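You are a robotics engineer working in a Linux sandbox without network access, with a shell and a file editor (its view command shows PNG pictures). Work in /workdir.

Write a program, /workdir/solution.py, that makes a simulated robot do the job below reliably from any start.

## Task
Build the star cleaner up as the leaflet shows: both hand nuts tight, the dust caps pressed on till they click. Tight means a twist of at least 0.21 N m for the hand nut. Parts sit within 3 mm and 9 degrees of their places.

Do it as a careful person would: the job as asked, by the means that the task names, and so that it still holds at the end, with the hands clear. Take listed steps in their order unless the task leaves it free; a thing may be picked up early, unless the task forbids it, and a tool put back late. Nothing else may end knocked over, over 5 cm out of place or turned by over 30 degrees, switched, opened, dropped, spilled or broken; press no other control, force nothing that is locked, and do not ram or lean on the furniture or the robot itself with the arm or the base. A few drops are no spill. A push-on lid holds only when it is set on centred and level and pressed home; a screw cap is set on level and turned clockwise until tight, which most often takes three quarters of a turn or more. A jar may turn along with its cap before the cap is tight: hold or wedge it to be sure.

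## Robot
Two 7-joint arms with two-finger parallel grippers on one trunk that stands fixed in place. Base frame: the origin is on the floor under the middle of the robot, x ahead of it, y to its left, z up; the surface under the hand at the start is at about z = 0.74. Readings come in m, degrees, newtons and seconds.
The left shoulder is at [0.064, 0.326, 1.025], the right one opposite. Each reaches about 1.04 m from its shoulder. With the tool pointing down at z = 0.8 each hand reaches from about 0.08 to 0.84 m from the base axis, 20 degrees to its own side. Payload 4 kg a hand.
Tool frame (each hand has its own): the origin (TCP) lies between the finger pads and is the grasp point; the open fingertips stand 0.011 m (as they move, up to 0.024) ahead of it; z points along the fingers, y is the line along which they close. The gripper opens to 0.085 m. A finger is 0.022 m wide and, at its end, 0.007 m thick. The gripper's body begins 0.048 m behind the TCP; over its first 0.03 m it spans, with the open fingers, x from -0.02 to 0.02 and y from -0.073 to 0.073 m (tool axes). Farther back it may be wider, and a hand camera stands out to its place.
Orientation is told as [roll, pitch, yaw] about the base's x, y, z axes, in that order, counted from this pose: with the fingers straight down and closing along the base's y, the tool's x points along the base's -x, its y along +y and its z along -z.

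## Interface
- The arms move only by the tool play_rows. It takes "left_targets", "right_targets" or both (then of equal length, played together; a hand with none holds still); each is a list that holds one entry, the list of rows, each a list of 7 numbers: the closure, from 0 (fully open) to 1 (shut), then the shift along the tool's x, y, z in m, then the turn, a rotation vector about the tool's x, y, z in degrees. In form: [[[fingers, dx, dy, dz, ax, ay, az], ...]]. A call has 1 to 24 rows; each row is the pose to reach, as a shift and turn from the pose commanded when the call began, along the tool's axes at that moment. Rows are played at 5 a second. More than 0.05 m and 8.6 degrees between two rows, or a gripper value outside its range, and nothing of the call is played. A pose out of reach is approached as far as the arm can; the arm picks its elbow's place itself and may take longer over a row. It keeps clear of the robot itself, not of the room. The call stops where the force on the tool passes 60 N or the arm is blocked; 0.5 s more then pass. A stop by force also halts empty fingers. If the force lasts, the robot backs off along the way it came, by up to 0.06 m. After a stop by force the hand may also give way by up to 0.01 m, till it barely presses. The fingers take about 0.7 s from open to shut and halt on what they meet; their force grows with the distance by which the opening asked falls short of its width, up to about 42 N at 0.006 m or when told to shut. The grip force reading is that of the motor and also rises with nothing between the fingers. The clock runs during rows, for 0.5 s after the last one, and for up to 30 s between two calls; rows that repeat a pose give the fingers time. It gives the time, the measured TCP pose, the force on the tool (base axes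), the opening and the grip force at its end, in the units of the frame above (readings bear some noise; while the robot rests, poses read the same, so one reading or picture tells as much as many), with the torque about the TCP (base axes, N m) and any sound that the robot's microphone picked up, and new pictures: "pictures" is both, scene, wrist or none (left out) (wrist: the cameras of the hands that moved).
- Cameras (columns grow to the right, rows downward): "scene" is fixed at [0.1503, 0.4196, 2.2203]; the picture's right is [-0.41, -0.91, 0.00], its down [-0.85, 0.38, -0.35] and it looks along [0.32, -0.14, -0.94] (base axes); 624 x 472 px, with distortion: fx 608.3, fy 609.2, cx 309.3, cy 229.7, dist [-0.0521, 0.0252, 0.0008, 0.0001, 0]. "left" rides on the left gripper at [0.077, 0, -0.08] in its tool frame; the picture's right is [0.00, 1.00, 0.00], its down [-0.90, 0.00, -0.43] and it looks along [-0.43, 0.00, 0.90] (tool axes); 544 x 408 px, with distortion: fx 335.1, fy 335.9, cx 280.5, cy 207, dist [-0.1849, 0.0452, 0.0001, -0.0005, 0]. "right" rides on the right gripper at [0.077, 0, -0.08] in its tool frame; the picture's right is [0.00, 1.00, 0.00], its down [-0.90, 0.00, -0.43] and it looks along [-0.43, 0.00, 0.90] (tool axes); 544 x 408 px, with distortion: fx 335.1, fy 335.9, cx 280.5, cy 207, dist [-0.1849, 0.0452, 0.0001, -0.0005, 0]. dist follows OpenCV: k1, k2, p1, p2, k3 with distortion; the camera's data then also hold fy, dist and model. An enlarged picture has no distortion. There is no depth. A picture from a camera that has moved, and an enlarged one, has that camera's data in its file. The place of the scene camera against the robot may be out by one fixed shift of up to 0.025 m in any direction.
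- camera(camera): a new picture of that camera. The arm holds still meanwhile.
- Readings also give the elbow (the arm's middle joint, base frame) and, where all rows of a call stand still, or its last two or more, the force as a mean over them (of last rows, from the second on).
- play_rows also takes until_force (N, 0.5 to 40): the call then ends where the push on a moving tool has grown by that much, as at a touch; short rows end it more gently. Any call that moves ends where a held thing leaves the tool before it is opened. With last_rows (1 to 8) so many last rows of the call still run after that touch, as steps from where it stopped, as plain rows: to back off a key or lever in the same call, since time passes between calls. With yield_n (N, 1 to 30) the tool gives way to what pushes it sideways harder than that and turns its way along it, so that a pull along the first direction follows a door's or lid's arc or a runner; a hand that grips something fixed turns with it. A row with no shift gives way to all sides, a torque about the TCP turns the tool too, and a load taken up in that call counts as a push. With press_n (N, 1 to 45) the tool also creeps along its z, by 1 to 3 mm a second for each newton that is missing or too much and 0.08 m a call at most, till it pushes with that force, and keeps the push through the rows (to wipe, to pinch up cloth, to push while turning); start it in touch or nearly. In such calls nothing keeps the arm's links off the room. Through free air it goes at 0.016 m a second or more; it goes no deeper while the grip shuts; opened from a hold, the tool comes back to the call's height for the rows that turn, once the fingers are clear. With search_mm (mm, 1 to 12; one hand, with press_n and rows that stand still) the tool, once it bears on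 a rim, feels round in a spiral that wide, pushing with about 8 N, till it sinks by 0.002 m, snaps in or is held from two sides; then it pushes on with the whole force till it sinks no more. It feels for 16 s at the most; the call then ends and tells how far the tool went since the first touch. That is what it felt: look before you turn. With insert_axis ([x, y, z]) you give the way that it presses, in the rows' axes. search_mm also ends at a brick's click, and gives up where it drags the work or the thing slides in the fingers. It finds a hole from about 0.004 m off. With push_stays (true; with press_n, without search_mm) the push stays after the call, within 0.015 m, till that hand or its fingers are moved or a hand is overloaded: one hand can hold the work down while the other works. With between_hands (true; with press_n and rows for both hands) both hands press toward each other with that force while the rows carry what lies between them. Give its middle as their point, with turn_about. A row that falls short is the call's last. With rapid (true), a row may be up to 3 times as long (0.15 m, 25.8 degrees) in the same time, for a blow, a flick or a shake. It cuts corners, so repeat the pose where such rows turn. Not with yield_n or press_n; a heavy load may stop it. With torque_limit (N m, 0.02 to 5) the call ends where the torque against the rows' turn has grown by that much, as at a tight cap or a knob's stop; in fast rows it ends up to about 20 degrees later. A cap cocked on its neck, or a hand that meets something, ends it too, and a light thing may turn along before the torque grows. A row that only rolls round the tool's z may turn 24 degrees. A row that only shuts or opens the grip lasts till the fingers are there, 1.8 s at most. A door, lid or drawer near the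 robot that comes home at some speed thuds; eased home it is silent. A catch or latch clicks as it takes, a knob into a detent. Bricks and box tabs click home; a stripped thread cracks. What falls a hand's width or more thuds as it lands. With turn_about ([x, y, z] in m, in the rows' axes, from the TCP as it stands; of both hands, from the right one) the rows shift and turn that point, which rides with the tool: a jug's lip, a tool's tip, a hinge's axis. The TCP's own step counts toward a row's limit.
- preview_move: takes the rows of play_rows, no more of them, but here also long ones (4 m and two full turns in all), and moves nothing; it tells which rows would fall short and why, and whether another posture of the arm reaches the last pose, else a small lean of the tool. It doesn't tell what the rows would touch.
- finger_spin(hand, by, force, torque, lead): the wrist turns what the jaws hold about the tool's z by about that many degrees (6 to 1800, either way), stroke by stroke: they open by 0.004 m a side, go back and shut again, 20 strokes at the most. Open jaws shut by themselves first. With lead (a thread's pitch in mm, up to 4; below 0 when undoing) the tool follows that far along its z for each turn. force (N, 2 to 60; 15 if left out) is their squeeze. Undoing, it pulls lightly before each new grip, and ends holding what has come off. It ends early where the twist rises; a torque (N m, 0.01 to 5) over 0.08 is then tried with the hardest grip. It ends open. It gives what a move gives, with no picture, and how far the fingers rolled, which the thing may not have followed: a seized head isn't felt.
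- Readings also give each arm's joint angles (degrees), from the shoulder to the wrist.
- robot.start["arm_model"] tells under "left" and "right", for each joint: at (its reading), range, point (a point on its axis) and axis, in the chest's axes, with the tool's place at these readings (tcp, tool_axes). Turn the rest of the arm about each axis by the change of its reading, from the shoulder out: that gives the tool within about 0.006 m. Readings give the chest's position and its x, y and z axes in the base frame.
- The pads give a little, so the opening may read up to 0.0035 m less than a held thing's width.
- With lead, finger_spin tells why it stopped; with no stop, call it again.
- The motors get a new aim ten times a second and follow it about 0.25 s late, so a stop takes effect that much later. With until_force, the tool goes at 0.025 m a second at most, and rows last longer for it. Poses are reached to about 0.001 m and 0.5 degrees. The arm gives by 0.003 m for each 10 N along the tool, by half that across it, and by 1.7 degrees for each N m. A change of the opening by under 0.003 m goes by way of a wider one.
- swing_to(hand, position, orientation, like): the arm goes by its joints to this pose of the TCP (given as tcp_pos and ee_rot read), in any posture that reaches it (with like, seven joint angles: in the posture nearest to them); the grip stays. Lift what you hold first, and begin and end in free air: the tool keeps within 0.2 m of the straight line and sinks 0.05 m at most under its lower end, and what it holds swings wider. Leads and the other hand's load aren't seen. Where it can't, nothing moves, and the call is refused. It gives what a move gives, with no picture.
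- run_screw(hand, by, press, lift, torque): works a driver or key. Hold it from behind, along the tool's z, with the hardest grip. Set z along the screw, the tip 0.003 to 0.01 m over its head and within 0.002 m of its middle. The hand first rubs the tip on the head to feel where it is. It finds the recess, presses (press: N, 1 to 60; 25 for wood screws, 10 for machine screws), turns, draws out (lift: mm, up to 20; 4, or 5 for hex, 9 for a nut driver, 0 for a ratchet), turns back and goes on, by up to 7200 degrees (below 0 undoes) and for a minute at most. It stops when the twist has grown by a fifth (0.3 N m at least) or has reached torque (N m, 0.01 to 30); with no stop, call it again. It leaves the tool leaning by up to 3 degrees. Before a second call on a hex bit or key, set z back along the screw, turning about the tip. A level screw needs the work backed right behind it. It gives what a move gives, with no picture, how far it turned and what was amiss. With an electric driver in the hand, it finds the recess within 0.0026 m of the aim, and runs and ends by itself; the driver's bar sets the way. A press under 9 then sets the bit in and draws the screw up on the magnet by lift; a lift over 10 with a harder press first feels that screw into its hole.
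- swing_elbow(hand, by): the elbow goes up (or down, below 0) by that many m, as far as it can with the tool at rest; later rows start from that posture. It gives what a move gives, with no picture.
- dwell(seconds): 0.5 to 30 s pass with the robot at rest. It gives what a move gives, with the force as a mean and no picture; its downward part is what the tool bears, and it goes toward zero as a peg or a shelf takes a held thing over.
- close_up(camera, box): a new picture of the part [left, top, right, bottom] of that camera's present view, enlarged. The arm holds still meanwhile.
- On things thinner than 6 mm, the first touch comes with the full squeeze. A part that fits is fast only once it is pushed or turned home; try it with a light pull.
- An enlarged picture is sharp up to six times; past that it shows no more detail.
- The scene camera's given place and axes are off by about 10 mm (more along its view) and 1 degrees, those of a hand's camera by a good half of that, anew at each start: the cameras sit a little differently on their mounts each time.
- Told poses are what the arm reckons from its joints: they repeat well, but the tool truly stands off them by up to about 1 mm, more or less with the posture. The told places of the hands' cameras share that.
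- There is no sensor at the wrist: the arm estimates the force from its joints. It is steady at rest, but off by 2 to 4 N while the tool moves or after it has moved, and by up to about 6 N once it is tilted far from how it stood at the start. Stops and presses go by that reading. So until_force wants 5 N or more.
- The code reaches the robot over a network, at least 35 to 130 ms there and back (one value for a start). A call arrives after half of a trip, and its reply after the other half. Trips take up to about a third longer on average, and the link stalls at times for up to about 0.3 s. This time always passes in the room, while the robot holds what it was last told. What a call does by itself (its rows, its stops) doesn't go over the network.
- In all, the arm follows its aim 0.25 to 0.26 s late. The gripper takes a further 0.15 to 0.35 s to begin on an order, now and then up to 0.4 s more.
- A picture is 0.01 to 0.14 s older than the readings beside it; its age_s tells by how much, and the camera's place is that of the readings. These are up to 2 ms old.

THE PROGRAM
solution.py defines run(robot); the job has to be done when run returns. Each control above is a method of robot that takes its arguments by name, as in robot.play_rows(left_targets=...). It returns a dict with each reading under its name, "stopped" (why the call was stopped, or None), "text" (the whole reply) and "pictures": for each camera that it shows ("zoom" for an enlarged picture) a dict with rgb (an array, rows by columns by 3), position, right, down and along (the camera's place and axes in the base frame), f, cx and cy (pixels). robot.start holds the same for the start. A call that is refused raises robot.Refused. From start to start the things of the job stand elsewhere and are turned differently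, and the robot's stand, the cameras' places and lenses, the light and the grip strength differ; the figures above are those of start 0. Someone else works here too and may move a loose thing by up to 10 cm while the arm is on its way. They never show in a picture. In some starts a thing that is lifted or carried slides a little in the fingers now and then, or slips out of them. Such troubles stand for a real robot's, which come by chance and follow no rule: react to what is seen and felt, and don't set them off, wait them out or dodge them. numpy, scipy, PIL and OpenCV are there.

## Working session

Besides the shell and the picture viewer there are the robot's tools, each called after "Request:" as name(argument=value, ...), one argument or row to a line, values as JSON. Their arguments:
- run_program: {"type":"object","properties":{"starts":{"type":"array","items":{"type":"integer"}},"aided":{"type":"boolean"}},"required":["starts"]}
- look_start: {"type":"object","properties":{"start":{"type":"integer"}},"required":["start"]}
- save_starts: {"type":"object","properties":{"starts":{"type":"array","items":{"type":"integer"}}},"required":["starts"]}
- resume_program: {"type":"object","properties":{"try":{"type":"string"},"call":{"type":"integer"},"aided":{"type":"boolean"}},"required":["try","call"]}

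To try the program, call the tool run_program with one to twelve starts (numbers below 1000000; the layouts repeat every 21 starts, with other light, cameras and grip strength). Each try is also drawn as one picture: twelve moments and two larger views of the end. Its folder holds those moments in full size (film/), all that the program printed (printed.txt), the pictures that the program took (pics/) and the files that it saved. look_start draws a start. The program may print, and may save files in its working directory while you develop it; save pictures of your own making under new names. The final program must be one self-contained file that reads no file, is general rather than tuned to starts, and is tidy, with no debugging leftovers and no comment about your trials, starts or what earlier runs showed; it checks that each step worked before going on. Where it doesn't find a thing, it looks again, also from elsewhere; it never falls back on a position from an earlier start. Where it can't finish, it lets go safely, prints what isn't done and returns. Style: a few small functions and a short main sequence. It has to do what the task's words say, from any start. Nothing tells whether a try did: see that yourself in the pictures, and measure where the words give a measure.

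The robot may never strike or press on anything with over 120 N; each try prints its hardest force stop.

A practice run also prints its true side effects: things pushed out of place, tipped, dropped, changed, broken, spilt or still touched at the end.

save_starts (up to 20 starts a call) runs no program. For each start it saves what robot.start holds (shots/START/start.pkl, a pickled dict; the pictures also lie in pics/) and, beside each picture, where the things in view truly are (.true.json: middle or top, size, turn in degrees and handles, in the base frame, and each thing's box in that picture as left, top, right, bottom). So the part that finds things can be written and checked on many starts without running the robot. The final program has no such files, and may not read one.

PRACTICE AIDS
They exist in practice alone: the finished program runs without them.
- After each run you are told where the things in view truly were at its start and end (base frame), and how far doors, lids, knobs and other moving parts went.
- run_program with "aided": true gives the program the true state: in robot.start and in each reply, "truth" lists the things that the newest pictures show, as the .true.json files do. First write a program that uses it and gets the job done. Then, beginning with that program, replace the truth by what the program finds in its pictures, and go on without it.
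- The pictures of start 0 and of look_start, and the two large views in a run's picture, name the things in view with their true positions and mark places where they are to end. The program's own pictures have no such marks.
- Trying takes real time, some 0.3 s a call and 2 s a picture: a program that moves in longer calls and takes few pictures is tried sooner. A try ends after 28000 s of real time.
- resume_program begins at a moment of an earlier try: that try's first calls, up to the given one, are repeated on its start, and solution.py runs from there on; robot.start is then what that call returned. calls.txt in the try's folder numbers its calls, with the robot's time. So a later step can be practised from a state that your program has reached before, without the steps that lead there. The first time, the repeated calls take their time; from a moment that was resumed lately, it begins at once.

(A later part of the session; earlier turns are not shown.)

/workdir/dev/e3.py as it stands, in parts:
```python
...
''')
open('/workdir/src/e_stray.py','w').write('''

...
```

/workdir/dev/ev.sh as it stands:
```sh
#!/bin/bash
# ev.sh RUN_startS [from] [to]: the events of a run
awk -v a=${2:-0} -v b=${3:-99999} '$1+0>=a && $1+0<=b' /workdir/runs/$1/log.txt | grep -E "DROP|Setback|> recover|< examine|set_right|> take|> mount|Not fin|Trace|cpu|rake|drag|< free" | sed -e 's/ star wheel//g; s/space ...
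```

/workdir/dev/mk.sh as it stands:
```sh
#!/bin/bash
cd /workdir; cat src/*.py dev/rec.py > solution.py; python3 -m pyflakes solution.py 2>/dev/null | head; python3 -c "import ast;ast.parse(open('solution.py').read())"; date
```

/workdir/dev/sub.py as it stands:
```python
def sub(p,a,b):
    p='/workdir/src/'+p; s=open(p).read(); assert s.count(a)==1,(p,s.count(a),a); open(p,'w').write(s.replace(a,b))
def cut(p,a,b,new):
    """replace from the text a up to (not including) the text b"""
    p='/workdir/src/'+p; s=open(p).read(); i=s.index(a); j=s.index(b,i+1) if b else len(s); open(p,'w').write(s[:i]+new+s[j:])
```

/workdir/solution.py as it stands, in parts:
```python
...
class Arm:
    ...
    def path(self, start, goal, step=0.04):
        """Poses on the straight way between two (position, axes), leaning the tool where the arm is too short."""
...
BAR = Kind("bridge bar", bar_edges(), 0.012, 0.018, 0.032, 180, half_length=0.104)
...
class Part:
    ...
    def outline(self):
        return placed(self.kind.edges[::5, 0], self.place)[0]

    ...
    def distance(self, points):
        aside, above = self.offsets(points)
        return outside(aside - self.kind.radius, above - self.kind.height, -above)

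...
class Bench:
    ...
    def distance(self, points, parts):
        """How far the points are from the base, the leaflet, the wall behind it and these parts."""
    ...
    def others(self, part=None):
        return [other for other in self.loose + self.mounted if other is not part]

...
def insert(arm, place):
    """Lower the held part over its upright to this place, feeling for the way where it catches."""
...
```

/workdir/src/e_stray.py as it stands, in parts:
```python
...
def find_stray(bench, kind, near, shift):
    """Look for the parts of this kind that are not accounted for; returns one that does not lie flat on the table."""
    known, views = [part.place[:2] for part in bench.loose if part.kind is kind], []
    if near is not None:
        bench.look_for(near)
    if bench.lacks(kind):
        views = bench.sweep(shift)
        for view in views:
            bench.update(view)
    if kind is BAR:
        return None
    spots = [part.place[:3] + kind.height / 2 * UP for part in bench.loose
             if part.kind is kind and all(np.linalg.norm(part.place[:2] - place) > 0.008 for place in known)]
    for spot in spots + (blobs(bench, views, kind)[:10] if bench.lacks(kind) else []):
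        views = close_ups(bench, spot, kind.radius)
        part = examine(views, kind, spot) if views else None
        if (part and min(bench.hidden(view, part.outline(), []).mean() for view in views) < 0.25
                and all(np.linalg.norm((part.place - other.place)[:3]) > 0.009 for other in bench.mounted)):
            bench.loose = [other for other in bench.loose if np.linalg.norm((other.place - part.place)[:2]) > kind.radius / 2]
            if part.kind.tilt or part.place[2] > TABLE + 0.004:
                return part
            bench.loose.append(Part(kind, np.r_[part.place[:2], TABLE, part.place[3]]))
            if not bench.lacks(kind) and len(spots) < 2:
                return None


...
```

```bash
cd /workdir; tail -qn1 runs/024_*/log.txt; dev/ev.sh 024_start44 190 420 150; echo ...; dev/ev.sh 024_start44 1400 1700 150 | head -30; echo; dev/ev.sh 024_start47 530 900 150;  echo; dev/ev.sh 024_start51 1100 1400 150
```

```text
1600.4 maxrss MB 496 (-1, -1)
2233.1 maxrss MB 546 (-1, -1)
1968.9 maxrss MB 551 (-1, -1)
 199.2 DROP orange [-0.000 0.034 0.198] lean 12 17 17
 208.8 Setback: the orange is not in its place.
 208.8 > recover orange [ 0.674 0.013 0.779 89.976]
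 257.1 < examine orange tilt 0[0.707, -0.026, 0.779, 19.8] q0.94
 257.1 > set_right orange tilt 0[0.707, -0.026, 0.779, 19.8] q0.94
 257.1 > take G(right orange tilt 0[0.707, -0.026, 0.779, 19.8] q0.94 yaw 260 lean 0 room 0.016 sh [0. 0. 0.] sc 0.010) -0.012 0.01
 276.0 < free_place orange[0.52, -0.121, 0.74, 324.434] q1.00
 284.8 < set_right [ 0.52 -0.121 0.74 324.434]
 297.4 < examine orange tilt 0[0.52, -0.121, 0.74, 24.316] q1.00
 297.4 > mount orange 0.033 0.78
 317.6 > take G(left orange[0.538, 0.097, 0.74, 0.392] q0.98 yaw 180 lean 0 room 0.016 sh [0. 0. 0.] sc 0.019)
 341.4 > mount ring -0.033 0.78
 354.9 > take G(right ring[0.728, -0.215, 0.74, 0.0] q0.91 yaw 195 lean 0 room 0.016 sh [0. 0. 0.] sc 0.019)
 367.4 DROP ring [-0.001 -0.032 0.202] lean 30 13 13
 376.0 Setback: the ring is not in its place.
 376.0 > recover ring [ 0.674 -0.053 0.779 89.824]
 395.7 < examine ring tilt 0[0.777, 0.066, 0.740, 0.0] q0.97
 395.7 > mount ring -0.033 0.78
 407.6 > take G(right ring[0.407, -0.116, 0.74, 0.0] q0.98 yaw 210 lean 0 room 0.016 sh [0. 0. 0.] sc 0.020)
...
1403.2 > mount bar 0 0.866
1417.1 Setback: the bar is not where it was.
1417.1 > recover bar [ 0.579 0.082 0.74 21.983]
1427.9 > mount bar 0 0.866
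1441.8 Setback: the bar is not where it was.
1441.8 > recover bar [ 0.579 0.082 0.74 22.166]
1452.6 > mount bar 0 0.866
1466.5 Setback: the bar is not where it was.
1466.5 > recover bar [ 0.579 0.082 0.74 22.075]
1477.5 > mount bar 0 0.866
1491.4 Setback: the bar is not where it was.
1491.4 > recover bar [ 0.579 0.082 0.74 21.983]
1502.4 > mount bar 0 0.866
1516.4 Setback: the bar is not where it was.
1516.4 > recover bar [ 0.580 0.082 0.74 22.102]
1527.4 > mount bar 0 0.866
1541.4 Setback: the bar is not where it was.
1541.4 > recover bar [ 0.579 0.082 0.74 22.210]
1552.4 > mount bar 0 0.866
1566.7 Setback: the bar is not where it was.
1566.7 > recover bar [ 0.579 0.081 0.74 22.027]
1577.7 > mount bar 0 0.866
1591.8 Setback: the bar is not where it was.
1591.8 Not finished: the bar is not where it was. Not yet in place: bar, nut, nut, cap, cap
1600.4 cpu 216.921

 533.5 DROP ring [-0.093 0.001 0.112] lean 0 7 15
 537.0 Setback: the ring slipped out of the fingers.
 537.0 > recover ring [0.581 0.281 0.852 0. ]
 550.4 < examine ring tilt 0[0.582, 0.281, 0.739, 0.0] q0.96
 550.4 > mount ring 0.033 0.822
 558.0 > take G(left ring[0.564, 0.249, 0.74, 0.0] q0.96 yaw 225 lean 0 room 0.016 sh [0. 0. 0.] sc 0.018)
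 584.4 > mount orange 0.033 0.836
 591.7 > take G(left orange[0.681, 0.461, 0.74, -13.264] q0.99 yaw 227 lean 0 room 0.016 sh [0. 0. 0.] sc 0.018)
 604.3 DROP orange [0.001 0.071 0.197] lean 0 17 23
 607.6 Setback: the orange slipped out of the fingers.
 607.6 > recover orange [0.676 0.351 0.937 0. ]
 663.2 < examine orange tilt 15[0.671, 0.349, 0.814, 295.766] q0.65
 663.2 > set_right orange tilt 15[0.671, 0.349, 0.814, 295.766] q0.65
 663.2 > take G(left orange tilt 15[0.671, 0.349, 0.814, 295.766] q0.65 yaw 175 lean 0 room 0.012 sh [-0.034 -0.001 0.012] sc 0.011) -0.012 0.01
 683.7 < free_place orange[0.7, 0.499, 0.74, 315.704] q1.00
 692.2 < set_right [ 0.7 0.499 0.74 315.704]
 705.9 < examine orange tilt 0[0.703, 0.505, 0.74, 14.316] q0.99
 705.9 > mount orange 0.033 0.836
 719.9 > take G(left orange[0.703, 0.505, 0.74, 14.316] q0.99 yaw 194 lean 0 room 0.016 sh [0. 0. 0.] sc 0.020)
 743.5 > mount ring -0.033 0.836
 749.2 > take G(left ring[0.596, -0.067, 0.74, 0.0] q0.96 yaw 150 lean 0 room 0.016 sh [0. 0. 0.] sc 0.019)
 771.5 > mount blue -0.033 0.850
 781.6 > take G(right blue[0.636, -0.186, 0.74, -21.047] q0.99 yaw 219 lean 0 room 0.016 sh [0. 0. 0.] sc 0.019)
 789.9 < free_place blue[0.58, -0.140, 0.74, 320.026] q1.00
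 810.9 > take G(left blue[0.579, -0.142, 0.74, 19.913] q0.99 yaw 140 lean 0 room 0.016 sh [0. 0. 0.] sc 0.019)
 833.5 > mount ring 0.033 0.850
 839.3 > take G(left ring[0.582, 0.281, 0.74, 0.0] q0.95 yaw 180 lean 24 room 0.016 sh [0. 0. 0.] sc 0.013)
 848.2 < free_place ring[0.56, 0.279, 0.74, -5.763] q1.00
 858.4 > take G(left ring[0.559, 0.279, 0.74, -5.763] q0.99 yaw 234 lean 0 room 0.016 sh [0. 0. 0.] sc 0.015)
 882.1 > mount bar 0 0.866
 886.8 > take G(left bar[0.789, 0.626, 0.74, -3.261] q1.00 yaw 177 lean 9 room 0.016 sh [0. 0. 0.] sc 0.017)
 895.0 < free_place bar[0.72, 0.579, 0.74, 20.710] q1.00

1247.0 > mount nut -0.1 0.878
1257.7 > take G(right nut[0.627, -0.457, 0.74, -6.25] q1.00 yaw 151 lean 0 room 0.016 sh [0. 0. 0.] sc 0.019)
1271.0 DROP nut [ 0.000 -0.100 0.213] lean 12 18 19
1274.0 Setback: the nut slipped out of the fingers.
1274.0 > recover nut [ 0.674 -0.169 0.953 0. ]
1329.1 < examine nut tilt 0[0.673, 0.030, 0.876, 35.537] q0.84
1367.2 < examine nut tilt 180[0.684, -0.142, 0.878, 2.312] q0.91
1367.2 > set_right nut tilt 180[0.684, -0.142, 0.878, 2.312] q0.91
1367.2 > take G(right nut tilt 180[0.684, -0.142, 0.878, 2.312] q0.91 yaw 227 lean 0 room 0.016 sh [0. 0. 0.] sc 0.012) -0.012 0.01
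1385.4 < free_place nut[0.56, -0.149, 0.74, 364.835] q1.00
```

```bash
cd /workdir; python3 - <<'E'
import sys; sys.path.insert(0,'dev')
from sub import *
sub('e_stray.py','''    if kind is BAR:
        return None
''','''    if kind is BAR:     # if it seems to run into something, it leans on that
        return next((part for part in bench.loose
                     if part.kind is BAR and bench.distance(part.outline(), bench.others(part)).min() < 0), None)
''')
E
dev/mk.sh; python3 -c "import ast;ast.parse(open('solution.py').read())"; grep -c DROP solution.py; dev/ev.sh 024_start51 1367 1700 150
```

```text
0
1367.2 < examine nut tilt 180[0.684, -0.142, 0.878, 2.312] q0.91
1367.2 > set_right nut tilt 180[0.684, -0.142, 0.878, 2.312] q0.91
1367.2 > take G(right nut tilt 180[0.684, -0.142, 0.878, 2.312] q0.91 yaw 227 lean 0 room 0.016 sh [0. 0. 0.] sc 0.012) -0.012 0.01
1385.4 < free_place nut[0.56, -0.149, 0.74, 364.835] q1.00
1402.1 < set_right [ 0.56 -0.149 0.74 364.835]
1455.5 < examine nut tilt 0[0.673, 0.030, 0.877, 37.262] q0.83
1477.2 < examine nut tilt 90[0.560, -0.151, 0.739, 229.833] q0.75
1477.2 > set_right nut tilt 90[0.560, -0.151, 0.739, 229.833] q0.75
1477.2 > take G(left nut tilt 90[0.560, -0.151, 0.74, 229.833] q0.75 yaw 50 lean 0 room 0.016 sh [0. 0. 0.003] sc 0.017) -0.012 0.01
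1502.0 < free_place nut tilt 90[0.56, -0.149, 0.74, -103.809] q1.00
1509.0 < set_right [ 0.56 -0.149 0.74 -103.809]
1593.3 < examine nut tilt 90[0.561, -0.150, 0.739, 255.696] q0.79
1593.3 > set_right nut tilt 90[0.561, -0.150, 0.739, 255.696] q0.79
1593.3 > take G(right nut tilt 90[0.561, -0.150, 0.74, 255.696] q0.79 yaw 256 lean 0 room 0.016 sh [0. 0. 0.003] sc 0.017) -0.012 0.01
1611.1 < free_place nut[0.56, -0.149, 0.74, 229.835] q1.00
1627.2 < set_right [ 0.56 -0.149 0.74 229.835]
1639.6 < examine nut tilt 0[0.561, -0.150, 0.74, 27.687] q0.87
1639.6 > mount nut -0.1 0.878
1651.7 > take G(right nut[0.561, -0.150, 0.74, -18.721] q0.99 yaw 139 lean 0 room 0.016 sh [0. 0. 0.] sc 0.018)
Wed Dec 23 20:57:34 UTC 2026
```

Request:
run_program(
  starts=[63,64,65,66,67,68,69,70,71,72,73,89],
)

```text
start 63: the program ran to its end; ended at 1519 s after 498 calls; force stops 0; side effects: none; picture: runs/025_start63/film.png
truly, at the start (base frame, m): orange star wheel middle [0.463, 0.073, 0.747], turned 159.0 degrees; spacer ring middle [0.635, -0.112, 0.747], turned 141.0 degrees; blue star wheel middle [0.704, -0.299, 0.747], turned 157.0 degrees; spacer ring middle [0.496, 0.249, 0.747], turned 98.0 degrees; orange star wheel middle [0.628, 0.305, 0.747], turned 17.0 degrees; spacer ring middle [0.412, 0.192, 0.747], turned 22.0 degrees; blue star wheel middle [0.741, -0.084, 0.747], turned 23.0 degrees; spacer ring middle [0.575, 0.025, 0.747], turned -41.0 degrees; orange star wheel middle [0.566, 0.496, 0.747], turned 8.0 degrees; spacer ring middle [0.738, -0.189, 0.747], turned -17.0 degrees; blue star wheel middle [0.57, -0.341, 0.747], turned -158.0 degrees; spacer ring middle [0.527, -0.031, 0.747], turned 83.0 degrees; bridge bar middle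 [0.797, 0.485, 0.746], turned -89.0 degrees; hand nut middle [0.748, 0.025, 0.749], turned -96.0 degrees; dust cap middle [0.676, -0.192, 0.749], turned -104.0 degrees; hand nut middle [0.593, -0.216, 0.749], turned 67.0 degrees
truly, at the end (base frame, m): orange star wheel middle [0.674, 0.113, 0.843], turned -150.0 degrees; blue star wheel middle [0.674, 0.047, 0.829], turned 150.0 degrees; orange star wheel middle [0.674, 0.113, 0.815], turned -91.0 degrees; blue star wheel middle [0.674, 0.047, 0.857], turned 30.0 degrees; orange star wheel middle [0.674, 0.113, 0.787], turned -89.0 degrees; spacer ring middle [0.674, 0.113, 0.857], turned -62.0 degrees; blue star wheel middle [0.674, 0.047, 0.801], turned 150.0 degrees; bridge bar middle [0.674, 0.08, 0.872], turned 90.0 degrees; hand nut middle [0.674, 0.18, 0.887], turned 34.0 degrees; dust cap middle [0.674, 0.113, 0.887], turned -142.0 degrees; hand nut middle [0.674, -0.02, 0.887], turned 123.0 degrees; dust cap middle [0.674, 0.047, 0.887], turned 110.0 degrees
The star cleaner is built.

start 64: the program ran to its end; ended at 1605 s after 512 calls; force stops 0; side effects: none; picture: runs/025_start64/film.png
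truly, at the start (base frame, m): orange star wheel middle [0.442, 0.197, 0.747], turned -92.0 degrees; spacer ring middle [0.553, 0.089, 0.747], turned -42.0 degrees; blue star wheel middle [0.421, -0.107, 0.747], turned -66.0 degrees; spacer ring middle [0.787, -0.047, 0.747], turned -108.0 degrees; orange star wheel middle [0.608, 0.192, 0.747], turned -51.0 degrees; spacer ring middle [0.518, -0.075, 0.747], turned -161.0 degrees; blue star wheel middle [0.571, -0.226, 0.747], turned -56.0 degrees; spacer ring middle [0.573, 0.028, 0.747], turned 55.0 degrees; orange star wheel middle [0.636, 0.327, 0.747], turned 67.0 degrees; spacer ring middle [0.409, 0.04, 0.747], turned -34.0 degrees; blue star wheel middle [0.7, -0.307, 0.747], turned -11.0 degrees; spacer ring middle [0.453, -0.274, 0.747], turned 53.0 degrees; bridge bar middle [0.882, 0.324, 0.746], turned 109.0 degrees; hand nut middle [0.768, -0.168, 0.749], turned -58.0 degrees; dust cap middle [0.792, -0.346, 0.749], turned 20.0 degrees; hand nut middle [0.519, -0.367, 0.749], turned -99.0 degrees
truly, at the end (base frame, m): orange star wheel middle [0.674, 0.013, 0.815], turned -150.0 degrees; blue star wheel middle [0.674, -0.052, 0.857], turned -29.0 degrees; orange star wheel middle [0.674, 0.013, 0.843], turned -150.0 degrees; blue star wheel middle [0.674, -0.053, 0.829], turned 30.0 degrees; orange star wheel middle [0.674, 0.013, 0.787], turned -30.0 degrees; bridge bar middle [0.674, -0.021, 0.872], turned -90.0 degrees; hand nut middle [0.674, 0.08, 0.887], turned -144.0 degrees; dust cap middle [0.674, 0.013, 0.887], turned 120.0 degrees
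The star cleaner is built.

start 65: the program ran to its end; ended at 1427 s after 452 calls; force stops 0; side effects: none; picture: runs/025_start65/film.png
truly, at the start (base frame, m): orange star wheel middle [0.538, 0.097, 0.747], turned 0.0 degrees; spacer ring middle [0.536, -0.014, 0.747], turned -36.0 degrees; blue star wheel middle [0.509, -0.286, 0.747], turned 99.0 degrees; spacer ring middle [0.413, -0.011, 0.747], turned 123.0 degrees; orange star wheel middle [0.384, 0.079, 0.747], turned 103.0 degrees; spacer ring middle [0.368, 0.217, 0.747], turned -37.0 degrees; blue star wheel middle [0.634, -0.22, 0.747], turned -4.0 degrees; spacer ring middle [0.408, -0.115, 0.747], turned -137.0 degrees; orange star wheel middle [0.549, 0.264, 0.747], turned 1.0 degrees; spacer ring middle [0.728, -0.214, 0.747], turned 141.0 degrees; blue star wheel middle [0.65, -0.499, 0.747], turned 163.0 degrees; spacer ring middle [0.782, 0.023, 0.747], turned -72.0 degrees; bridge bar middle [0.789, 0.374, 0.746], turned -114.0 degrees; hand nut middle [0.863, -0.325, 0.749], turned -48.0 degrees; dust cap middle [0.776, -0.504, 0.749], turned 114.0 degrees; hand nut middle [0.628, -0.311, 0.749], turned -140.0 degrees
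truly, at the end (base frame, m): orange star wheel middle [0.674, 0.013, 0.815], turned -89.0 degrees; blue star wheel middle [0.674, -0.053, 0.829], turned -150.0 degrees; spacer ring middle [0.674, 0.013, 0.829], turned 77.0 degrees; orange star wheel middle [0.674, 0.013, 0.843], turned 30.0 degrees; spacer ring middle [0.674, 0.013, 0.801], turned -114.0 degrees; blue star wheel middle [0.674, -0.053, 0.857], turned 90.0 degrees; orange star wheel middle [0.674, 0.013, 0.787], turned -90.0 degrees; blue star wheel middle [0.674, -0.053, 0.801], turned -90.0 degrees; spacer ring middle [0.674, 0.013, 0.857], turned -131.0 degrees; bridge bar middle [0.674, -0.019, 0.872], turned -90.0 degrees; hand nut middle [0.674, -0.12, 0.887], turned -9.0 degrees; dust cap middle [0.674, -0.053, 0.887], turned -139.0 degrees; hand nut middle [0.674, 0.08, 0.887], turned 170.0 degrees; dust cap middle [0.674, 0.013, 0.887], turned 56.0 degrees
The star cleaner is built.

start 66: the program ran to its end; ended at 1465 s after 485 calls; force stops 0; side effects: none; picture: runs/025_start66/film.png
truly, at the start (base frame, m): orange star wheel middle [0.49, 0.161, 0.747], turned -18.0 degrees; spacer ring middle [0.567, -0.18, 0.747], turned 56.0 degrees; blue star wheel middle [0.581, -0.419, 0.747], turned 66.0 degrees; spacer ring middle [0.706, 0.104, 0.747], turned 136.0 degrees; orange star wheel middle [0.451, 0.005, 0.747], turned -82.0 degrees; spacer ring middle [0.773, -0.08, 0.747], turned 25.0 degrees; blue star wheel middle [0.333, -0.269, 0.747], turned -110.0 degrees; spacer ring middle [0.397, -0.146, 0.747], turned -116.0 degrees; orange star wheel middle [0.605, 0.328, 0.747], turned 172.0 degrees; spacer ring middle [0.549, -0.12, 0.747],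 turned 17.0 degrees; blue star wheel middle [0.718, -0.352, 0.747], turned 36.0 degrees; spacer ring middle [0.538, 0.052, 0.747], turned -52.0 degrees; bridge bar middle [0.792, 0.253, 0.746], turned -50.0 degrees; hand nut middle [0.592, -0.064, 0.749], turned 135.0 degrees; dust cap middle [0.687, -0.482, 0.749], turned 66.0 degrees; hand nut middle [0.794, -0.492, 0.749], turned -170.0 degrees
truly, at the end (base frame, m): orange star wheel middle [0.674, -0.037, 0.815], turned 31.0 degrees; blue star wheel middle [0.674, -0.103, 0.801], turned 149.0 degrees; orange star wheel middle [0.674, -0.036, 0.787], turned -30.0 degrees; blue star wheel middle [0.674, -0.103, 0.857], turned -30.0 degrees; orange star wheel middle [0.674, -0.037, 0.843], turned 30.0 degrees; blue star wheel middle [0.674, -0.102, 0.829], turned 150.0 degrees; bridge bar middle [0.673, -0.07, 0.872], turned 90.0 degrees; hand nut middle [0.674, -0.17, 0.887], turned 81.0 degrees; dust cap middle [0.674, -0.037, 0.887], turned 166.0 degrees; hand nut middle [0.674, 0.03, 0.887], turned 126.0 degrees; dust cap middle [0.674, -0.103, 0.887], turned -17.0 degrees
The star cleaner is built.

start 67: the program ran to its end; ended at 1408 s after 470 calls; force stops 0; side effects: none; picture: runs/025_start67/film.png
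truly, at the start (base frame, m): orange star wheel middle [0.506, 0.405, 0.747], turned -103.0 degrees; spacer ring middle [0.517, 0.096, 0.747], turned 129.0 degrees; blue star wheel middle [0.448, -0.116, 0.747], turned 27.0 degrees; spacer ring middle [0.587, 0.207, 0.747], turned -24.0 degrees; orange star wheel middle [0.897, 0.374, 0.747], turned -64.0 degrees; spacer ring middle [0.614, 0.277, 0.747], turned 101.0 degrees; blue star wheel middle [0.602, -0.155, 0.747], turned 99.0 degrees; spacer ring middle [0.722, 0.254, 0.747], turned -129.0 degrees; orange star wheel middle [0.484, 0.195, 0.747], turned -174.0 degrees; spacer ring middle [0.415, 0.039, 0.747], turned -92.0 degrees; blue star wheel middle [0.597, -0.285, 0.747], turned 18.0 degrees; spacer ring middle [0.546, -0.039, 0.747], turned -139.0 degrees; bridge bar middle [0.717, 0.404, 0.746], turned -114.0 degrees; hand nut middle [0.494, -0.239, 0.749], turned -97.0 degrees; dust cap middle [0.853, -0.205, 0.749], turned -77.0 degrees; hand nut middle [0.857, -0.305, 0.749], turned 164.0 degrees
truly, at the end (base frame, m): spacer ring middle [0.675, 0.112, 0.829], turned 67.0 degrees; blue star wheel middle [0.674, 0.047, 0.801], turned -30.0 degrees; spacer ring middle [0.674, 0.046, 0.815], turned -112.0 degrees; orange star wheel middle [0.674, 0.113, 0.843], turned -150.0 degrees; spacer ring middle [0.674, 0.046, 0.787], turned 21.0 degrees; blue star wheel middle [0.674, 0.047, 0.829], turned 30.0 degrees; orange star wheel middle [0.674, 0.113, 0.815], turned 90.0 degrees; spacer ring middle [0.674, 0.046, 0.843], turned -138.0 degrees; blue star wheel middle [0.674, 0.047, 0.857], turned -30.0 degrees; spacer ring middle [0.674, 0.112, 0.857], turned 159.0 degrees; bridge bar middle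 [0.674, 0.08, 0.872], turned 90.0 degrees; hand nut middle [0.674, 0.18, 0.887], turned -144.0 degrees; dust cap middle [0.674, 0.047, 0.887], turned -137.0 degrees; hand nut middle [0.674, -0.02, 0.887], turned -143.0 degrees; dust cap middle [0.674, 0.113, 0.887], turned -122.0 degrees
The star cleaner is built.

start 68: the program ran to its end; ended at 1411 s after 458 calls; force stops 0; side effects: none; picture: runs/025_start68/film.png
truly, at the start (base frame, m): orange star wheel middle [0.511, 0.49, 0.747], turned 89.0 degrees; spacer ring middle [0.505, 0.253, 0.747], turned -102.0 degrees; blue star wheel middle [0.41, 0.048, 0.747], turned -158.0 degrees; spacer ring middle [0.438, 0.378, 0.747], turned 51.0 degrees; orange star wheel middle [0.68, 0.463, 0.747], turned -73.0 degrees; spacer ring middle [0.597, -0.066, 0.747], turned -121.0 degrees; blue star wheel middle [0.544, 0.138, 0.747], turned -73.0 degrees; spacer ring middle [0.564, 0.251, 0.747], turned -22.0 degrees; orange star wheel middle [0.58, 0.699, 0.747], turned 55.0 degrees; spacer ring middle [0.765, 0.31, 0.747], turned 142.0 degrees; blue star wheel middle [0.637, -0.187, 0.747], turned -21.0 degrees; spacer ring middle [0.544, 0.405, 0.747], turned -60.0 degrees; bridge bar middle [0.788, 0.628, 0.746], turned -3.0 degrees; hand nut middle [0.687, 0.009, 0.749], turned -124.0 degrees; dust cap middle [0.761, -0.116, 0.749], turned -50.0 degrees; hand nut middle [0.76, 0.147, 0.749], turned -171.0 degrees
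truly, at the end (base frame, m): orange star wheel middle [0.674, 0.313, 0.815], turned -30.0 degrees; blue star wheel middle [0.674, 0.247, 0.829], turned 150.0 degrees; orange star wheel middle [0.674, 0.313, 0.843], turned 150.0 degrees; spacer ring middle [0.673, 0.313, 0.857], turned 157.0 degrees; blue star wheel middle [0.674, 0.247, 0.801], turned -150.0 degrees; orange star wheel middle [0.674, 0.314, 0.787], turned -90.0 degrees; blue star wheel middle [0.674, 0.247, 0.857], turned -90.0 degrees; bridge bar middle [0.674, 0.281, 0.872], turned -90.0 degrees; hand nut middle [0.674, 0.18, 0.887], turned 129.0 degrees; dust cap middle [0.674, 0.247, 0.887], turned -100.0 degrees; hand nut middle [0.674, 0.38, 0.887], turned 83.0 degrees; dust cap middle [0.674, 0.313, 0.887], turned -174.0 degrees; keeper bar middle [0.539, -0.585, 0.745], turned -90.0 degrees; keeper bar middle [0.539, -0.64, 0.745], turned -90.0 degrees
The star cleaner is built.

start 69: the program ran to its end; ended at 1336 s after 418 calls; force stops 0; side effects: none; picture: runs/025_start69/film.png
truly, at the start (base frame, m): orange star wheel middle [0.506, 0.109, 0.747], turned -165.0 degrees; spacer ring middle [0.557, -0.262, 0.747], turned 119.0 degrees; blue star wheel middle [0.541, -0.08, 0.747], turned 141.0 degrees; spacer ring middle [0.622, 0.175, 0.747], turned -20.0 degrees; orange star wheel middle [0.641, 0.062, 0.747], turned 107.0 degrees; spacer ring middle [0.527, -0.183, 0.747], turned 62.0 degrees; blue star wheel middle [0.648, -0.334, 0.747], turned 170.0 degrees; spacer ring middle [0.785, -0.262, 0.747], turned 151.0 degrees; orange star wheel middle [0.58, 0.275, 0.747], turned -31.0 degrees; spacer ring middle [0.774, -0.105, 0.747], turned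 -130.0 degrees; blue star wheel middle [0.328, -0.31, 0.747], turned 69.0 degrees; spacer ring middle [0.399, 0.029, 0.747], turned -30.0 degrees; bridge bar middle [0.762, 0.137, 0.746], turned 77.0 degrees; hand nut middle [0.629, -0.484, 0.749], turned -8.0 degrees; dust cap middle [0.66, -0.539, 0.749], turned -168.0 degrees; hand nut middle [0.742, -0.395, 0.749], turned 140.0 degrees
truly, at the end (base frame, m): orange star wheel middle [0.674, -0.086, 0.815], turned -90.0 degrees; blue star wheel middle [0.674, -0.152, 0.857], turned 150.0 degrees; orange star wheel middle [0.674, -0.086, 0.787], turned 150.0 degrees; blue star wheel middle [0.674, -0.153, 0.801], turned -89.0 degrees; orange star wheel middle [0.674, -0.086, 0.843], turned 30.0 degrees; blue star wheel middle [0.674, -0.153, 0.829], turned 149.0 degrees; spacer ring middle [0.674, -0.152, 0.815], turned 21.0 degrees; bridge bar middle [0.674, -0.12, 0.872], turned -90.0 degrees; hand nut middle [0.674, -0.02, 0.887], turned 81.0 degrees; dust cap middle [0.674, -0.087, 0.887], turned -63.0 degrees; hand nut middle [0.674, -0.22, 0.887], turned -147.0 degrees; dust cap middle [0.674, -0.153, 0.887], turned 112.0 degrees
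The star cleaner is built.

start 70: the program did not end by itself; ended at 176 s after 70 calls; force stops 0; side effects: none; picture: runs/025_start70/film.png
truly, at the start (base frame, m): orange star wheel middle [0.517, 0.132, 0.747], turned -102.0 degrees; spacer ring middle [0.427, 0.034, 0.747], turned 131.0 degrees; blue star wheel middle [0.355, -0.269, 0.747], turned 147.0 degrees; spacer ring middle [0.513, -0.101, 0.747], turned -40.0 degrees; orange star wheel middle [0.662, 0.116, 0.747], turned -20.0 degrees; spacer ring middle [0.511, -0.042, 0.747], turned 43.0 degrees; blue star wheel middle [0.611, -0.295, 0.747], turned 44.0 degrees; spacer ring middle [0.584, -0.117, 0.747], turned -54.0 degrees; orange star wheel middle [0.532, 0.339, 0.747], turned 88.0 degrees; spacer ring middle [0.428, -0.025, 0.747], turned -176.0 degrees; blue star wheel middle [0.524, -0.489, 0.747], turned -10.0 degrees; spacer ring middle [0.771, -0.02, 0.747], turned -34.0 degrees; bridge bar middle [0.722, 0.305, 0.746], turned 111.0 degrees; hand nut middle [0.719, -0.548, 0.749], turned -163.0 degrees; dust cap middle [0.78, -0.162, 0.749], turned -42.0 degrees; hand nut middle [0.747, -0.312, 0.749], turned 2.0 degrees
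truly, at the end (base frame, m): orange star wheel middle [0.517, 0.132, 0.747], turned -102.0 degrees; spacer ring middle [0.427, 0.034, 0.747], turned 131.0 degrees; blue star wheel middle [0.355, -0.269, 0.747], turned 147.0 degrees; spacer ring middle [0.513, -0.101, 0.747], turned -40.0 degrees; orange star wheel middle [0.662, 0.116, 0.747], turned -20.0 degrees; spacer ring middle [0.511, -0.042, 0.747], turned 43.0 degrees; blue star wheel middle [0.611, -0.295, 0.747], turned 44.0 degrees; spacer ring middle [0.584, -0.117, 0.747], turned -54.0 degrees; orange star wheel middle [0.532, 0.339, 0.747], turned 88.0 degrees; spacer ring middle [0.428, -0.025, 0.747], turned -176.0 degrees; blue star wheel middle [0.524, -0.489, 0.747], turned -10.0 degrees; spacer ring middle [0.771, -0.02, 0.747], turned -34.0 degrees; bridge bar middle [0.722, 0.305, 0.746], turned 111.0 degrees; hand nut middle [0.719, -0.548, 0.749], turned -163.0 degrees; dust cap middle [0.78, -0.162, 0.749], turned -42.0 degrees; hand nut middle [0.747, -0.312, 0.749], turned 2.0 degrees

start 71: the program ran to its end; ended at 1428 s after 438 calls; force stops 0; side effects: none; picture: runs/025_start71/film.png
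truly, at the start (base frame, m): orange star wheel middle [0.491, 0.17, 0.747], turned -78.0 degrees; spacer ring middle [0.387, -0.182, 0.747], turned -145.0 degrees; blue star wheel middle [0.502, -0.392, 0.747], turned 150.0 degrees; spacer ring middle [0.381, -0.097, 0.747], turned 20.0 degrees; orange star wheel middle [0.638, 0.282, 0.747], turned -152.0 degrees; spacer ring middle [0.512, -0.089, 0.747], turned 172.0 degrees; blue star wheel middle [0.675, -0.261, 0.747], turned -59.0 degrees; spacer ring middle [0.579, -0.201, 0.747], turned -67.0 degrees; orange star wheel middle [0.516, 0.332, 0.747], turned 85.0 degrees; spacer ring middle [0.454, -0.045, 0.747], turned -133.0 degrees; blue star wheel middle [0.645, -0.41, 0.747], turned 83.0 degrees; spacer ring middle [0.585, 0.106, 0.747], turned -27.0 degrees; bridge bar middle [0.767, 0.298, 0.746], turned -89.0 degrees; hand nut middle [0.56, 0.005, 0.749], turned -80.0 degrees; dust cap middle [0.774, -0.243, 0.749], turned -90.0 degrees; hand nut middle [0.913, -0.315, 0.749], turned -85.0 degrees
truly, at the end (base frame, m): orange star wheel middle [0.674, 0.013, 0.843], turned -150.0 degrees; blue star wheel middle [0.674, -0.053, 0.829], turned -91.0 degrees; orange star wheel middle [0.674, 0.014, 0.815], turned 150.0 degrees; blue star wheel middle [0.674, -0.052, 0.857], turned 30.0 degrees; orange star wheel middle [0.674, 0.013, 0.787], turned -30.0 degrees; blue star wheel middle [0.674, -0.053, 0.801], turned -150.0 degrees; bridge bar middle [0.675, -0.02, 0.872], turned 90.0 degrees; hand nut middle [0.674, 0.08, 0.887], turned -53.0 degrees; dust cap middle [0.674, -0.053, 0.887], turned 0.0 degrees; hand nut middle [0.674, -0.12, 0.887], turned -10.0 degrees; dust cap middle [0.674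, 0.013, 0.887], turned 61.0 degrees
The star cleaner is built.

start 72: the program ran to its end; ended at 1390 s after 441 calls; force stops 0; side effects: none; picture: runs/025_start72/film.png
truly, at the start (base frame, m): orange star wheel middle [0.532, 0.169, 0.747], turned -90.0 degrees; spacer ring middle [0.772, 0.003, 0.747], turned 143.0 degrees; blue star wheel middle [0.554, -0.186, 0.747], turned -23.0 degrees; spacer ring middle [0.557, 0.019, 0.747], turned -140.0 degrees; orange star wheel middle [0.709, 0.123, 0.747], turned -33.0 degrees; spacer ring middle [0.559, -0.098, 0.747], turned 180.0 degrees; blue star wheel middle [0.714, -0.267, 0.747], turned 90.0 degrees; spacer ring middle [0.342, 0.119, 0.747], turned -45.0 degrees; orange star wheel middle [0.465, 0.288, 0.747], turned -110.0 degrees; spacer ring middle [0.429, -0.097, 0.747], turned -49.0 degrees; blue star wheel middle [0.503, -0.507, 0.747], turned -1.0 degrees; spacer ring middle [0.49, -0.034, 0.747], turned -82.0 degrees; bridge bar middle [0.9, 0.286, 0.746], turned -104.0 degrees; hand nut middle [0.69, -0.377, 0.749], turned 34.0 degrees; dust cap middle [0.751, -0.124, 0.749], turned 28.0 degrees; hand nut middle [0.627, -0.458, 0.749], turned 174.0 degrees
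truly, at the end (base frame, m): orange star wheel middle [0.674, -0.037, 0.787], turned -30.0 degrees; blue star wheel middle [0.674, -0.103, 0.857], turned 89.0 degrees; orange star wheel middle [0.674, -0.037, 0.815], turned 29.0 degrees; blue star wheel middle [0.674, -0.103, 0.829], turned 150.0 degrees; spacer ring middle [0.674, -0.036, 0.857], turned -17.0 degrees; orange star wheel middle [0.674, -0.036, 0.843], turned -90.0 degrees; blue star wheel middle [0.674, -0.102, 0.801], turned 90.0 degrees; bridge bar middle [0.675, -0.07, 0.872], turned -90.0 degrees; hand nut middle [0.674, 0.03, 0.887], turned 35.0 degrees; dust cap middle [0.674, -0.037, 0.887], turned 123.0 degrees; hand nut middle [0.674, -0.17, 0.887], turned -99.0 degrees; dust cap middle [0.674, -0.103, 0.887], turned -36.0 degrees
The star cleaner is built.

start 73: the program did not end by itself; ended at 181 s after 70 calls; force stops 0; side effects: none; picture: runs/025_start73/film.png
truly, at the start (base frame, m): orange star wheel middle [0.451, 0.007, 0.747], turned 177.0 degrees; spacer ring middle [0.567, 0.055, 0.747], turned -16.0 degrees; blue star wheel middle [0.547, -0.329, 0.747], turned -97.0 degrees; spacer ring middle [0.423, -0.173, 0.747], turned -139.0 degrees; orange star wheel middle [0.575, 0.142, 0.747], turned 2.0 degrees; spacer ring middle [0.536, -0.015, 0.747], turned 65.0 degrees; blue star wheel middle [0.549, -0.195, 0.747], turned -176.0 degrees; spacer ring middle [0.544, -0.426, 0.747], turned -172.0 degrees; orange star wheel middle [0.677, 0.261, 0.747], turned 75.0 degrees; spacer ring middle [0.572, -0.069, 0.747], turned 163.0 degrees; blue star wheel middle [0.626, -0.526, 0.747], turned -50.0 degrees; spacer ring middle [0.459,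 -0.305, 0.747], turned 98.0 degrees; bridge bar middle [0.812, 0.339, 0.746], turned 72.0 degrees; hand nut middle [0.83, -0.281, 0.749], turned -24.0 degrees; dust cap middle [0.669, -0.245, 0.749], turned -131.0 degrees; hand nut middle [0.708, -0.347, 0.749], turned 138.0 degrees
truly, at the end (base frame, m): orange star wheel middle [0.451, 0.007, 0.747], turned 177.0 degrees; spacer ring middle [0.567, 0.055, 0.747], turned -16.0 degrees; blue star wheel middle [0.547, -0.329, 0.747], turned -97.0 degrees; spacer ring middle [0.423, -0.173, 0.747], turned -139.0 degrees; orange star wheel middle [0.575, 0.142, 0.747], turned 2.0 degrees; spacer ring middle [0.536, -0.015, 0.747], turned 65.0 degrees; blue star wheel middle [0.549, -0.195, 0.747], turned -176.0 degrees; spacer ring middle [0.544, -0.426, 0.747], turned -172.0 degrees; orange star wheel middle [0.677, 0.261, 0.747], turned 75.0 degrees; spacer ring middle [0.572, -0.069, 0.747], turned 163.0 degrees; blue star wheel middle [0.626, -0.526, 0.747], turned -50.0 degrees; spacer ring middle [0.459, -0.305, 0.747], turned 98.0 degrees; bridge bar middle [0.812, 0.339, 0.746], turned 72.0 degrees; hand nut middle [0.83, -0.281, 0.749], turned -24.0 degrees; hand nut middle [0.708, -0.347, 0.749], turned 138.0 degrees; dust cap middle [0.916, -0.336, 0.749], turned 70.0 degrees

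start 89: the program ran to its end; ended at 1244 s after 385 calls; force stops 0; side effects: none; picture: runs/025_start89/film.png
truly, at the start (base frame, m): orange star wheel middle [0.511, 0.49, 0.747], turned 89.0 degrees; spacer ring middle [0.505, 0.252, 0.747], turned -102.0 degrees; blue star wheel middle [0.41, 0.048, 0.747], turned -158.0 degrees; spacer ring middle [0.438, 0.377, 0.747], turned 51.0 degrees; orange star wheel middle [0.68, 0.462, 0.747], turned -73.0 degrees; spacer ring middle [0.597, -0.066, 0.747], turned -121.0 degrees; blue star wheel middle [0.544, 0.138, 0.747], turned -74.0 degrees; spacer ring middle [0.564, 0.251, 0.747], turned -22.0 degrees; orange star wheel middle [0.58, 0.699, 0.747], turned 55.0 degrees; spacer ring middle [0.765, 0.309, 0.747], turned 142.0 degrees; blue star wheel middle [0.637, -0.187, 0.747], turned -21.0 degrees; spacer ring middle [0.544, 0.405, 0.747], turned -60.0 degrees; bridge bar middle [0.788, 0.627, 0.746], turned -3.0 degrees; hand nut middle [0.687, 0.008, 0.749], turned -124.0 degrees; dust cap middle [0.761, -0.116, 0.749], turned -50.0 degrees; hand nut middle [0.76, 0.147, 0.749], turned -171.0 degrees
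truly, at the end (base frame, m): orange star wheel middle [0.674, 0.313, 0.815], turned -30.0 degrees; blue star wheel middle [0.674, 0.247, 0.829], turned 150.0 degrees; orange star wheel middle [0.674, 0.313, 0.843], turned 150.0 degrees; spacer ring middle [0.675, 0.313, 0.857], turned 178.0 degrees; blue star wheel middle [0.674, 0.247, 0.801], turned -150.0 degrees; orange star wheel middle [0.674, 0.313, 0.787], turned -90.0 degrees; blue star wheel middle [0.674, 0.247, 0.857], turned -90.0 degrees; bridge bar middle [0.675, 0.28, 0.872], turned -90.0 degrees; hand nut middle [0.674, 0.18, 0.887], turned 127.0 degrees; dust cap middle [0.674, 0.247, 0.887], turned -100.0 degrees; hand nut middle [0.674, 0.38, 0.887], turned 79.0 degrees; dust cap middle [0.674, 0.313, 0.887], turned -175.0 degrees; keeper bar middle [0.539, -0.585, 0.745], turned -90.0 degrees; keeper bar middle [0.539, -0.64, 0.745], turned -90.0 degrees
The star cleaner is built.
```

```bash
cd /workdir; for s in 70 73; do tail -n 6 runs/025_start$s/log.txt | cut -c1-220; tail -n 3 runs/025_start$s/calls.txt; cat runs/025_start$s/printed.txt; ls -la --time-style=full-iso runs/025_start$s | sed -n '2,12p' | cut -c24-; done; tail -qn2 runs/025_*/log.txt | grep -E "maxrss|cpu" | paste - -; cat /sys/fs/cgroup/memory.max /sys/fs/cgroup/memory.peak /sys/fs/cgroup/memory.events 2>/dev/null; dmesg 2>/dev/null | tail -5
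```

```text
 157.3   view 23 look_down left [0.674 0.092 0.947] [ 0.  0. 90.] [14.8, 56.7, -23.4, 36.3, 19.4, 89.4, 61.6]
 157.3   learn_uprights [-0.4 -1.6 -1.1  0. ] 0.92
 170.0   view 24 look_down right [ 0.674 -0.036  0.947] [  0.   0. -90.] [18.8, 64.0, -40.7, 23.8, 36.3, 97.2, 55.8]
 171.8   view 25 look_down right [ 0.674 -0.101  0.947] [  0.   0. -90.] [9.4, 58.8, -41.6, 37.5, 34.6, 91.1, 56.7]
 173.7   view 26 look_down right [ 0.674 -0.168  0.947] [  0.   0. -90.] [0.7, 55.9, -43.9, 45.8, 35.1, 87.8, 59.4]
 175.5   view 27 look_down right [ 0.674 -0.095  0.947] [ -0.   0. -90.] [10.2, 59.4, -41.9, 36.3, 35.1, 91.9, 56.5]
68 173.7 s camera
69 175.5 s play_rows
70 175.6 s camera
nt    4096 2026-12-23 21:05:01.819196287 +0000 .
nt    4096 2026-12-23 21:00:03.235185374 +0000 ..
nt    1334 1970-01-01 00:00:00.000000000 +0000 calls.txt
nt    4096 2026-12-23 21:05:01.207196265 +0000 film
nt 1344882 1970-01-01 00:00:00.000000000 +0000 film.png
nt    3601 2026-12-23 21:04:25.160635418 +0000 log.txt
nt    4096 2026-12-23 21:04:25.132147890 +0000 pics
nt       0 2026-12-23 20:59:06.631183305 +0000 printed.txt
nt   65763 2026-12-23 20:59:06.108805685 +0000 solution.py
nt  666847 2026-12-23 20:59:22.909616964 +0000 view000.pkl
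nt  666857 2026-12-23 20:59:30.059916108 +0000 view001.pkl
 162.2   view 23 look_down left [0.678 0.089 0.947] [ 0.  0. 90.] [14.8, 57.9, -25.1, 34.1, 21.1, 90.7, 61.4]
 162.2   learn_uprights [-2.9  1.1 -1.  -0.1] 0.84
 175.2   view 24 look_down right [ 0.677 -0.038  0.947] [  0.   0. -90.] [18.5, 65.1, -44.5, 22.0, 39.9, 98.5, 55.9]
 177.2   view 25 look_down right [ 0.677 -0.104  0.948] [  0.  -0. -90.] [8.2, 60.3, -47.7, 36.7, 40.2, 92.7, 55.7]
 179.1   view 26 look_down right [ 0.676 -0.171  0.947] [  0.  -0. -90.] [-0.3, 57.1, -48.1, 45.2, 38.8, 89.1, 58.6]
 181.1   view 27 look_down right [ 0.677 -0.098  0.947] [  0.  -0. -90.] [9.4, 60.3, -45.9, 35.7, 38.8, 92.7, 55.9]
68 179.2 s camera
69 181.1 s play_rows
70 181.2 s camera
nt    4096 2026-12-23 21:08:17.515203440 +0000 .
nt    4096 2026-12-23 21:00:03.235185374 +0000 ..
nt    1334 1970-01-01 00:00:00.000000000 +0000 calls.txt
nt    4096 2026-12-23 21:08:17.399203436 +0000 film
nt 1258662 1970-01-01 00:00:00.000000000 +0000 film.png
nt    3605 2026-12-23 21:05:54.553680610 +0000 log.txt
nt    4096 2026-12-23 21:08:05.091202986 +0000 pics
nt       0 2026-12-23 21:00:01.059185295 +0000 printed.txt
nt   65763 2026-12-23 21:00:00.496713634 +0000 solution.py
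nt  666847 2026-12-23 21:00:14.401103255 +0000 view000.pkl
nt  666857 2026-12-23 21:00:20.868476349 +0000 view001.pkl
1519.2 cpu 112.586696972	1519.2 maxrss MB 489 (-1, -1)
1605.1 cpu 101.86077281899999	1605.1 maxrss MB 457 (-1, -1)
1426.6 cpu 96.69119388300001	1426.6 maxrss MB 444 (-1, -1)
1464.9 cpu 110.231974234	1464.9 maxrss MB 498 (-1, -1)
1408.1 cpu 97.105065222	1408.1 maxrss MB 482 (-1, -1)
1411.0 cpu 114.997057567	1411.0 maxrss MB 508 (-1, -1)
1336.3 cpu 108.97539842200001	1336.3 maxrss MB 514 (-1, -1)
1428.4 cpu 104.21351471	1428.4 maxrss MB 451 (-1, -1)
1390.3 cpu 91.767417898	1390.3 maxrss MB 497 (-1, -1)
1244.0 cpu 87.43761702	1244.0 maxrss MB 498 (-1, -1)
```

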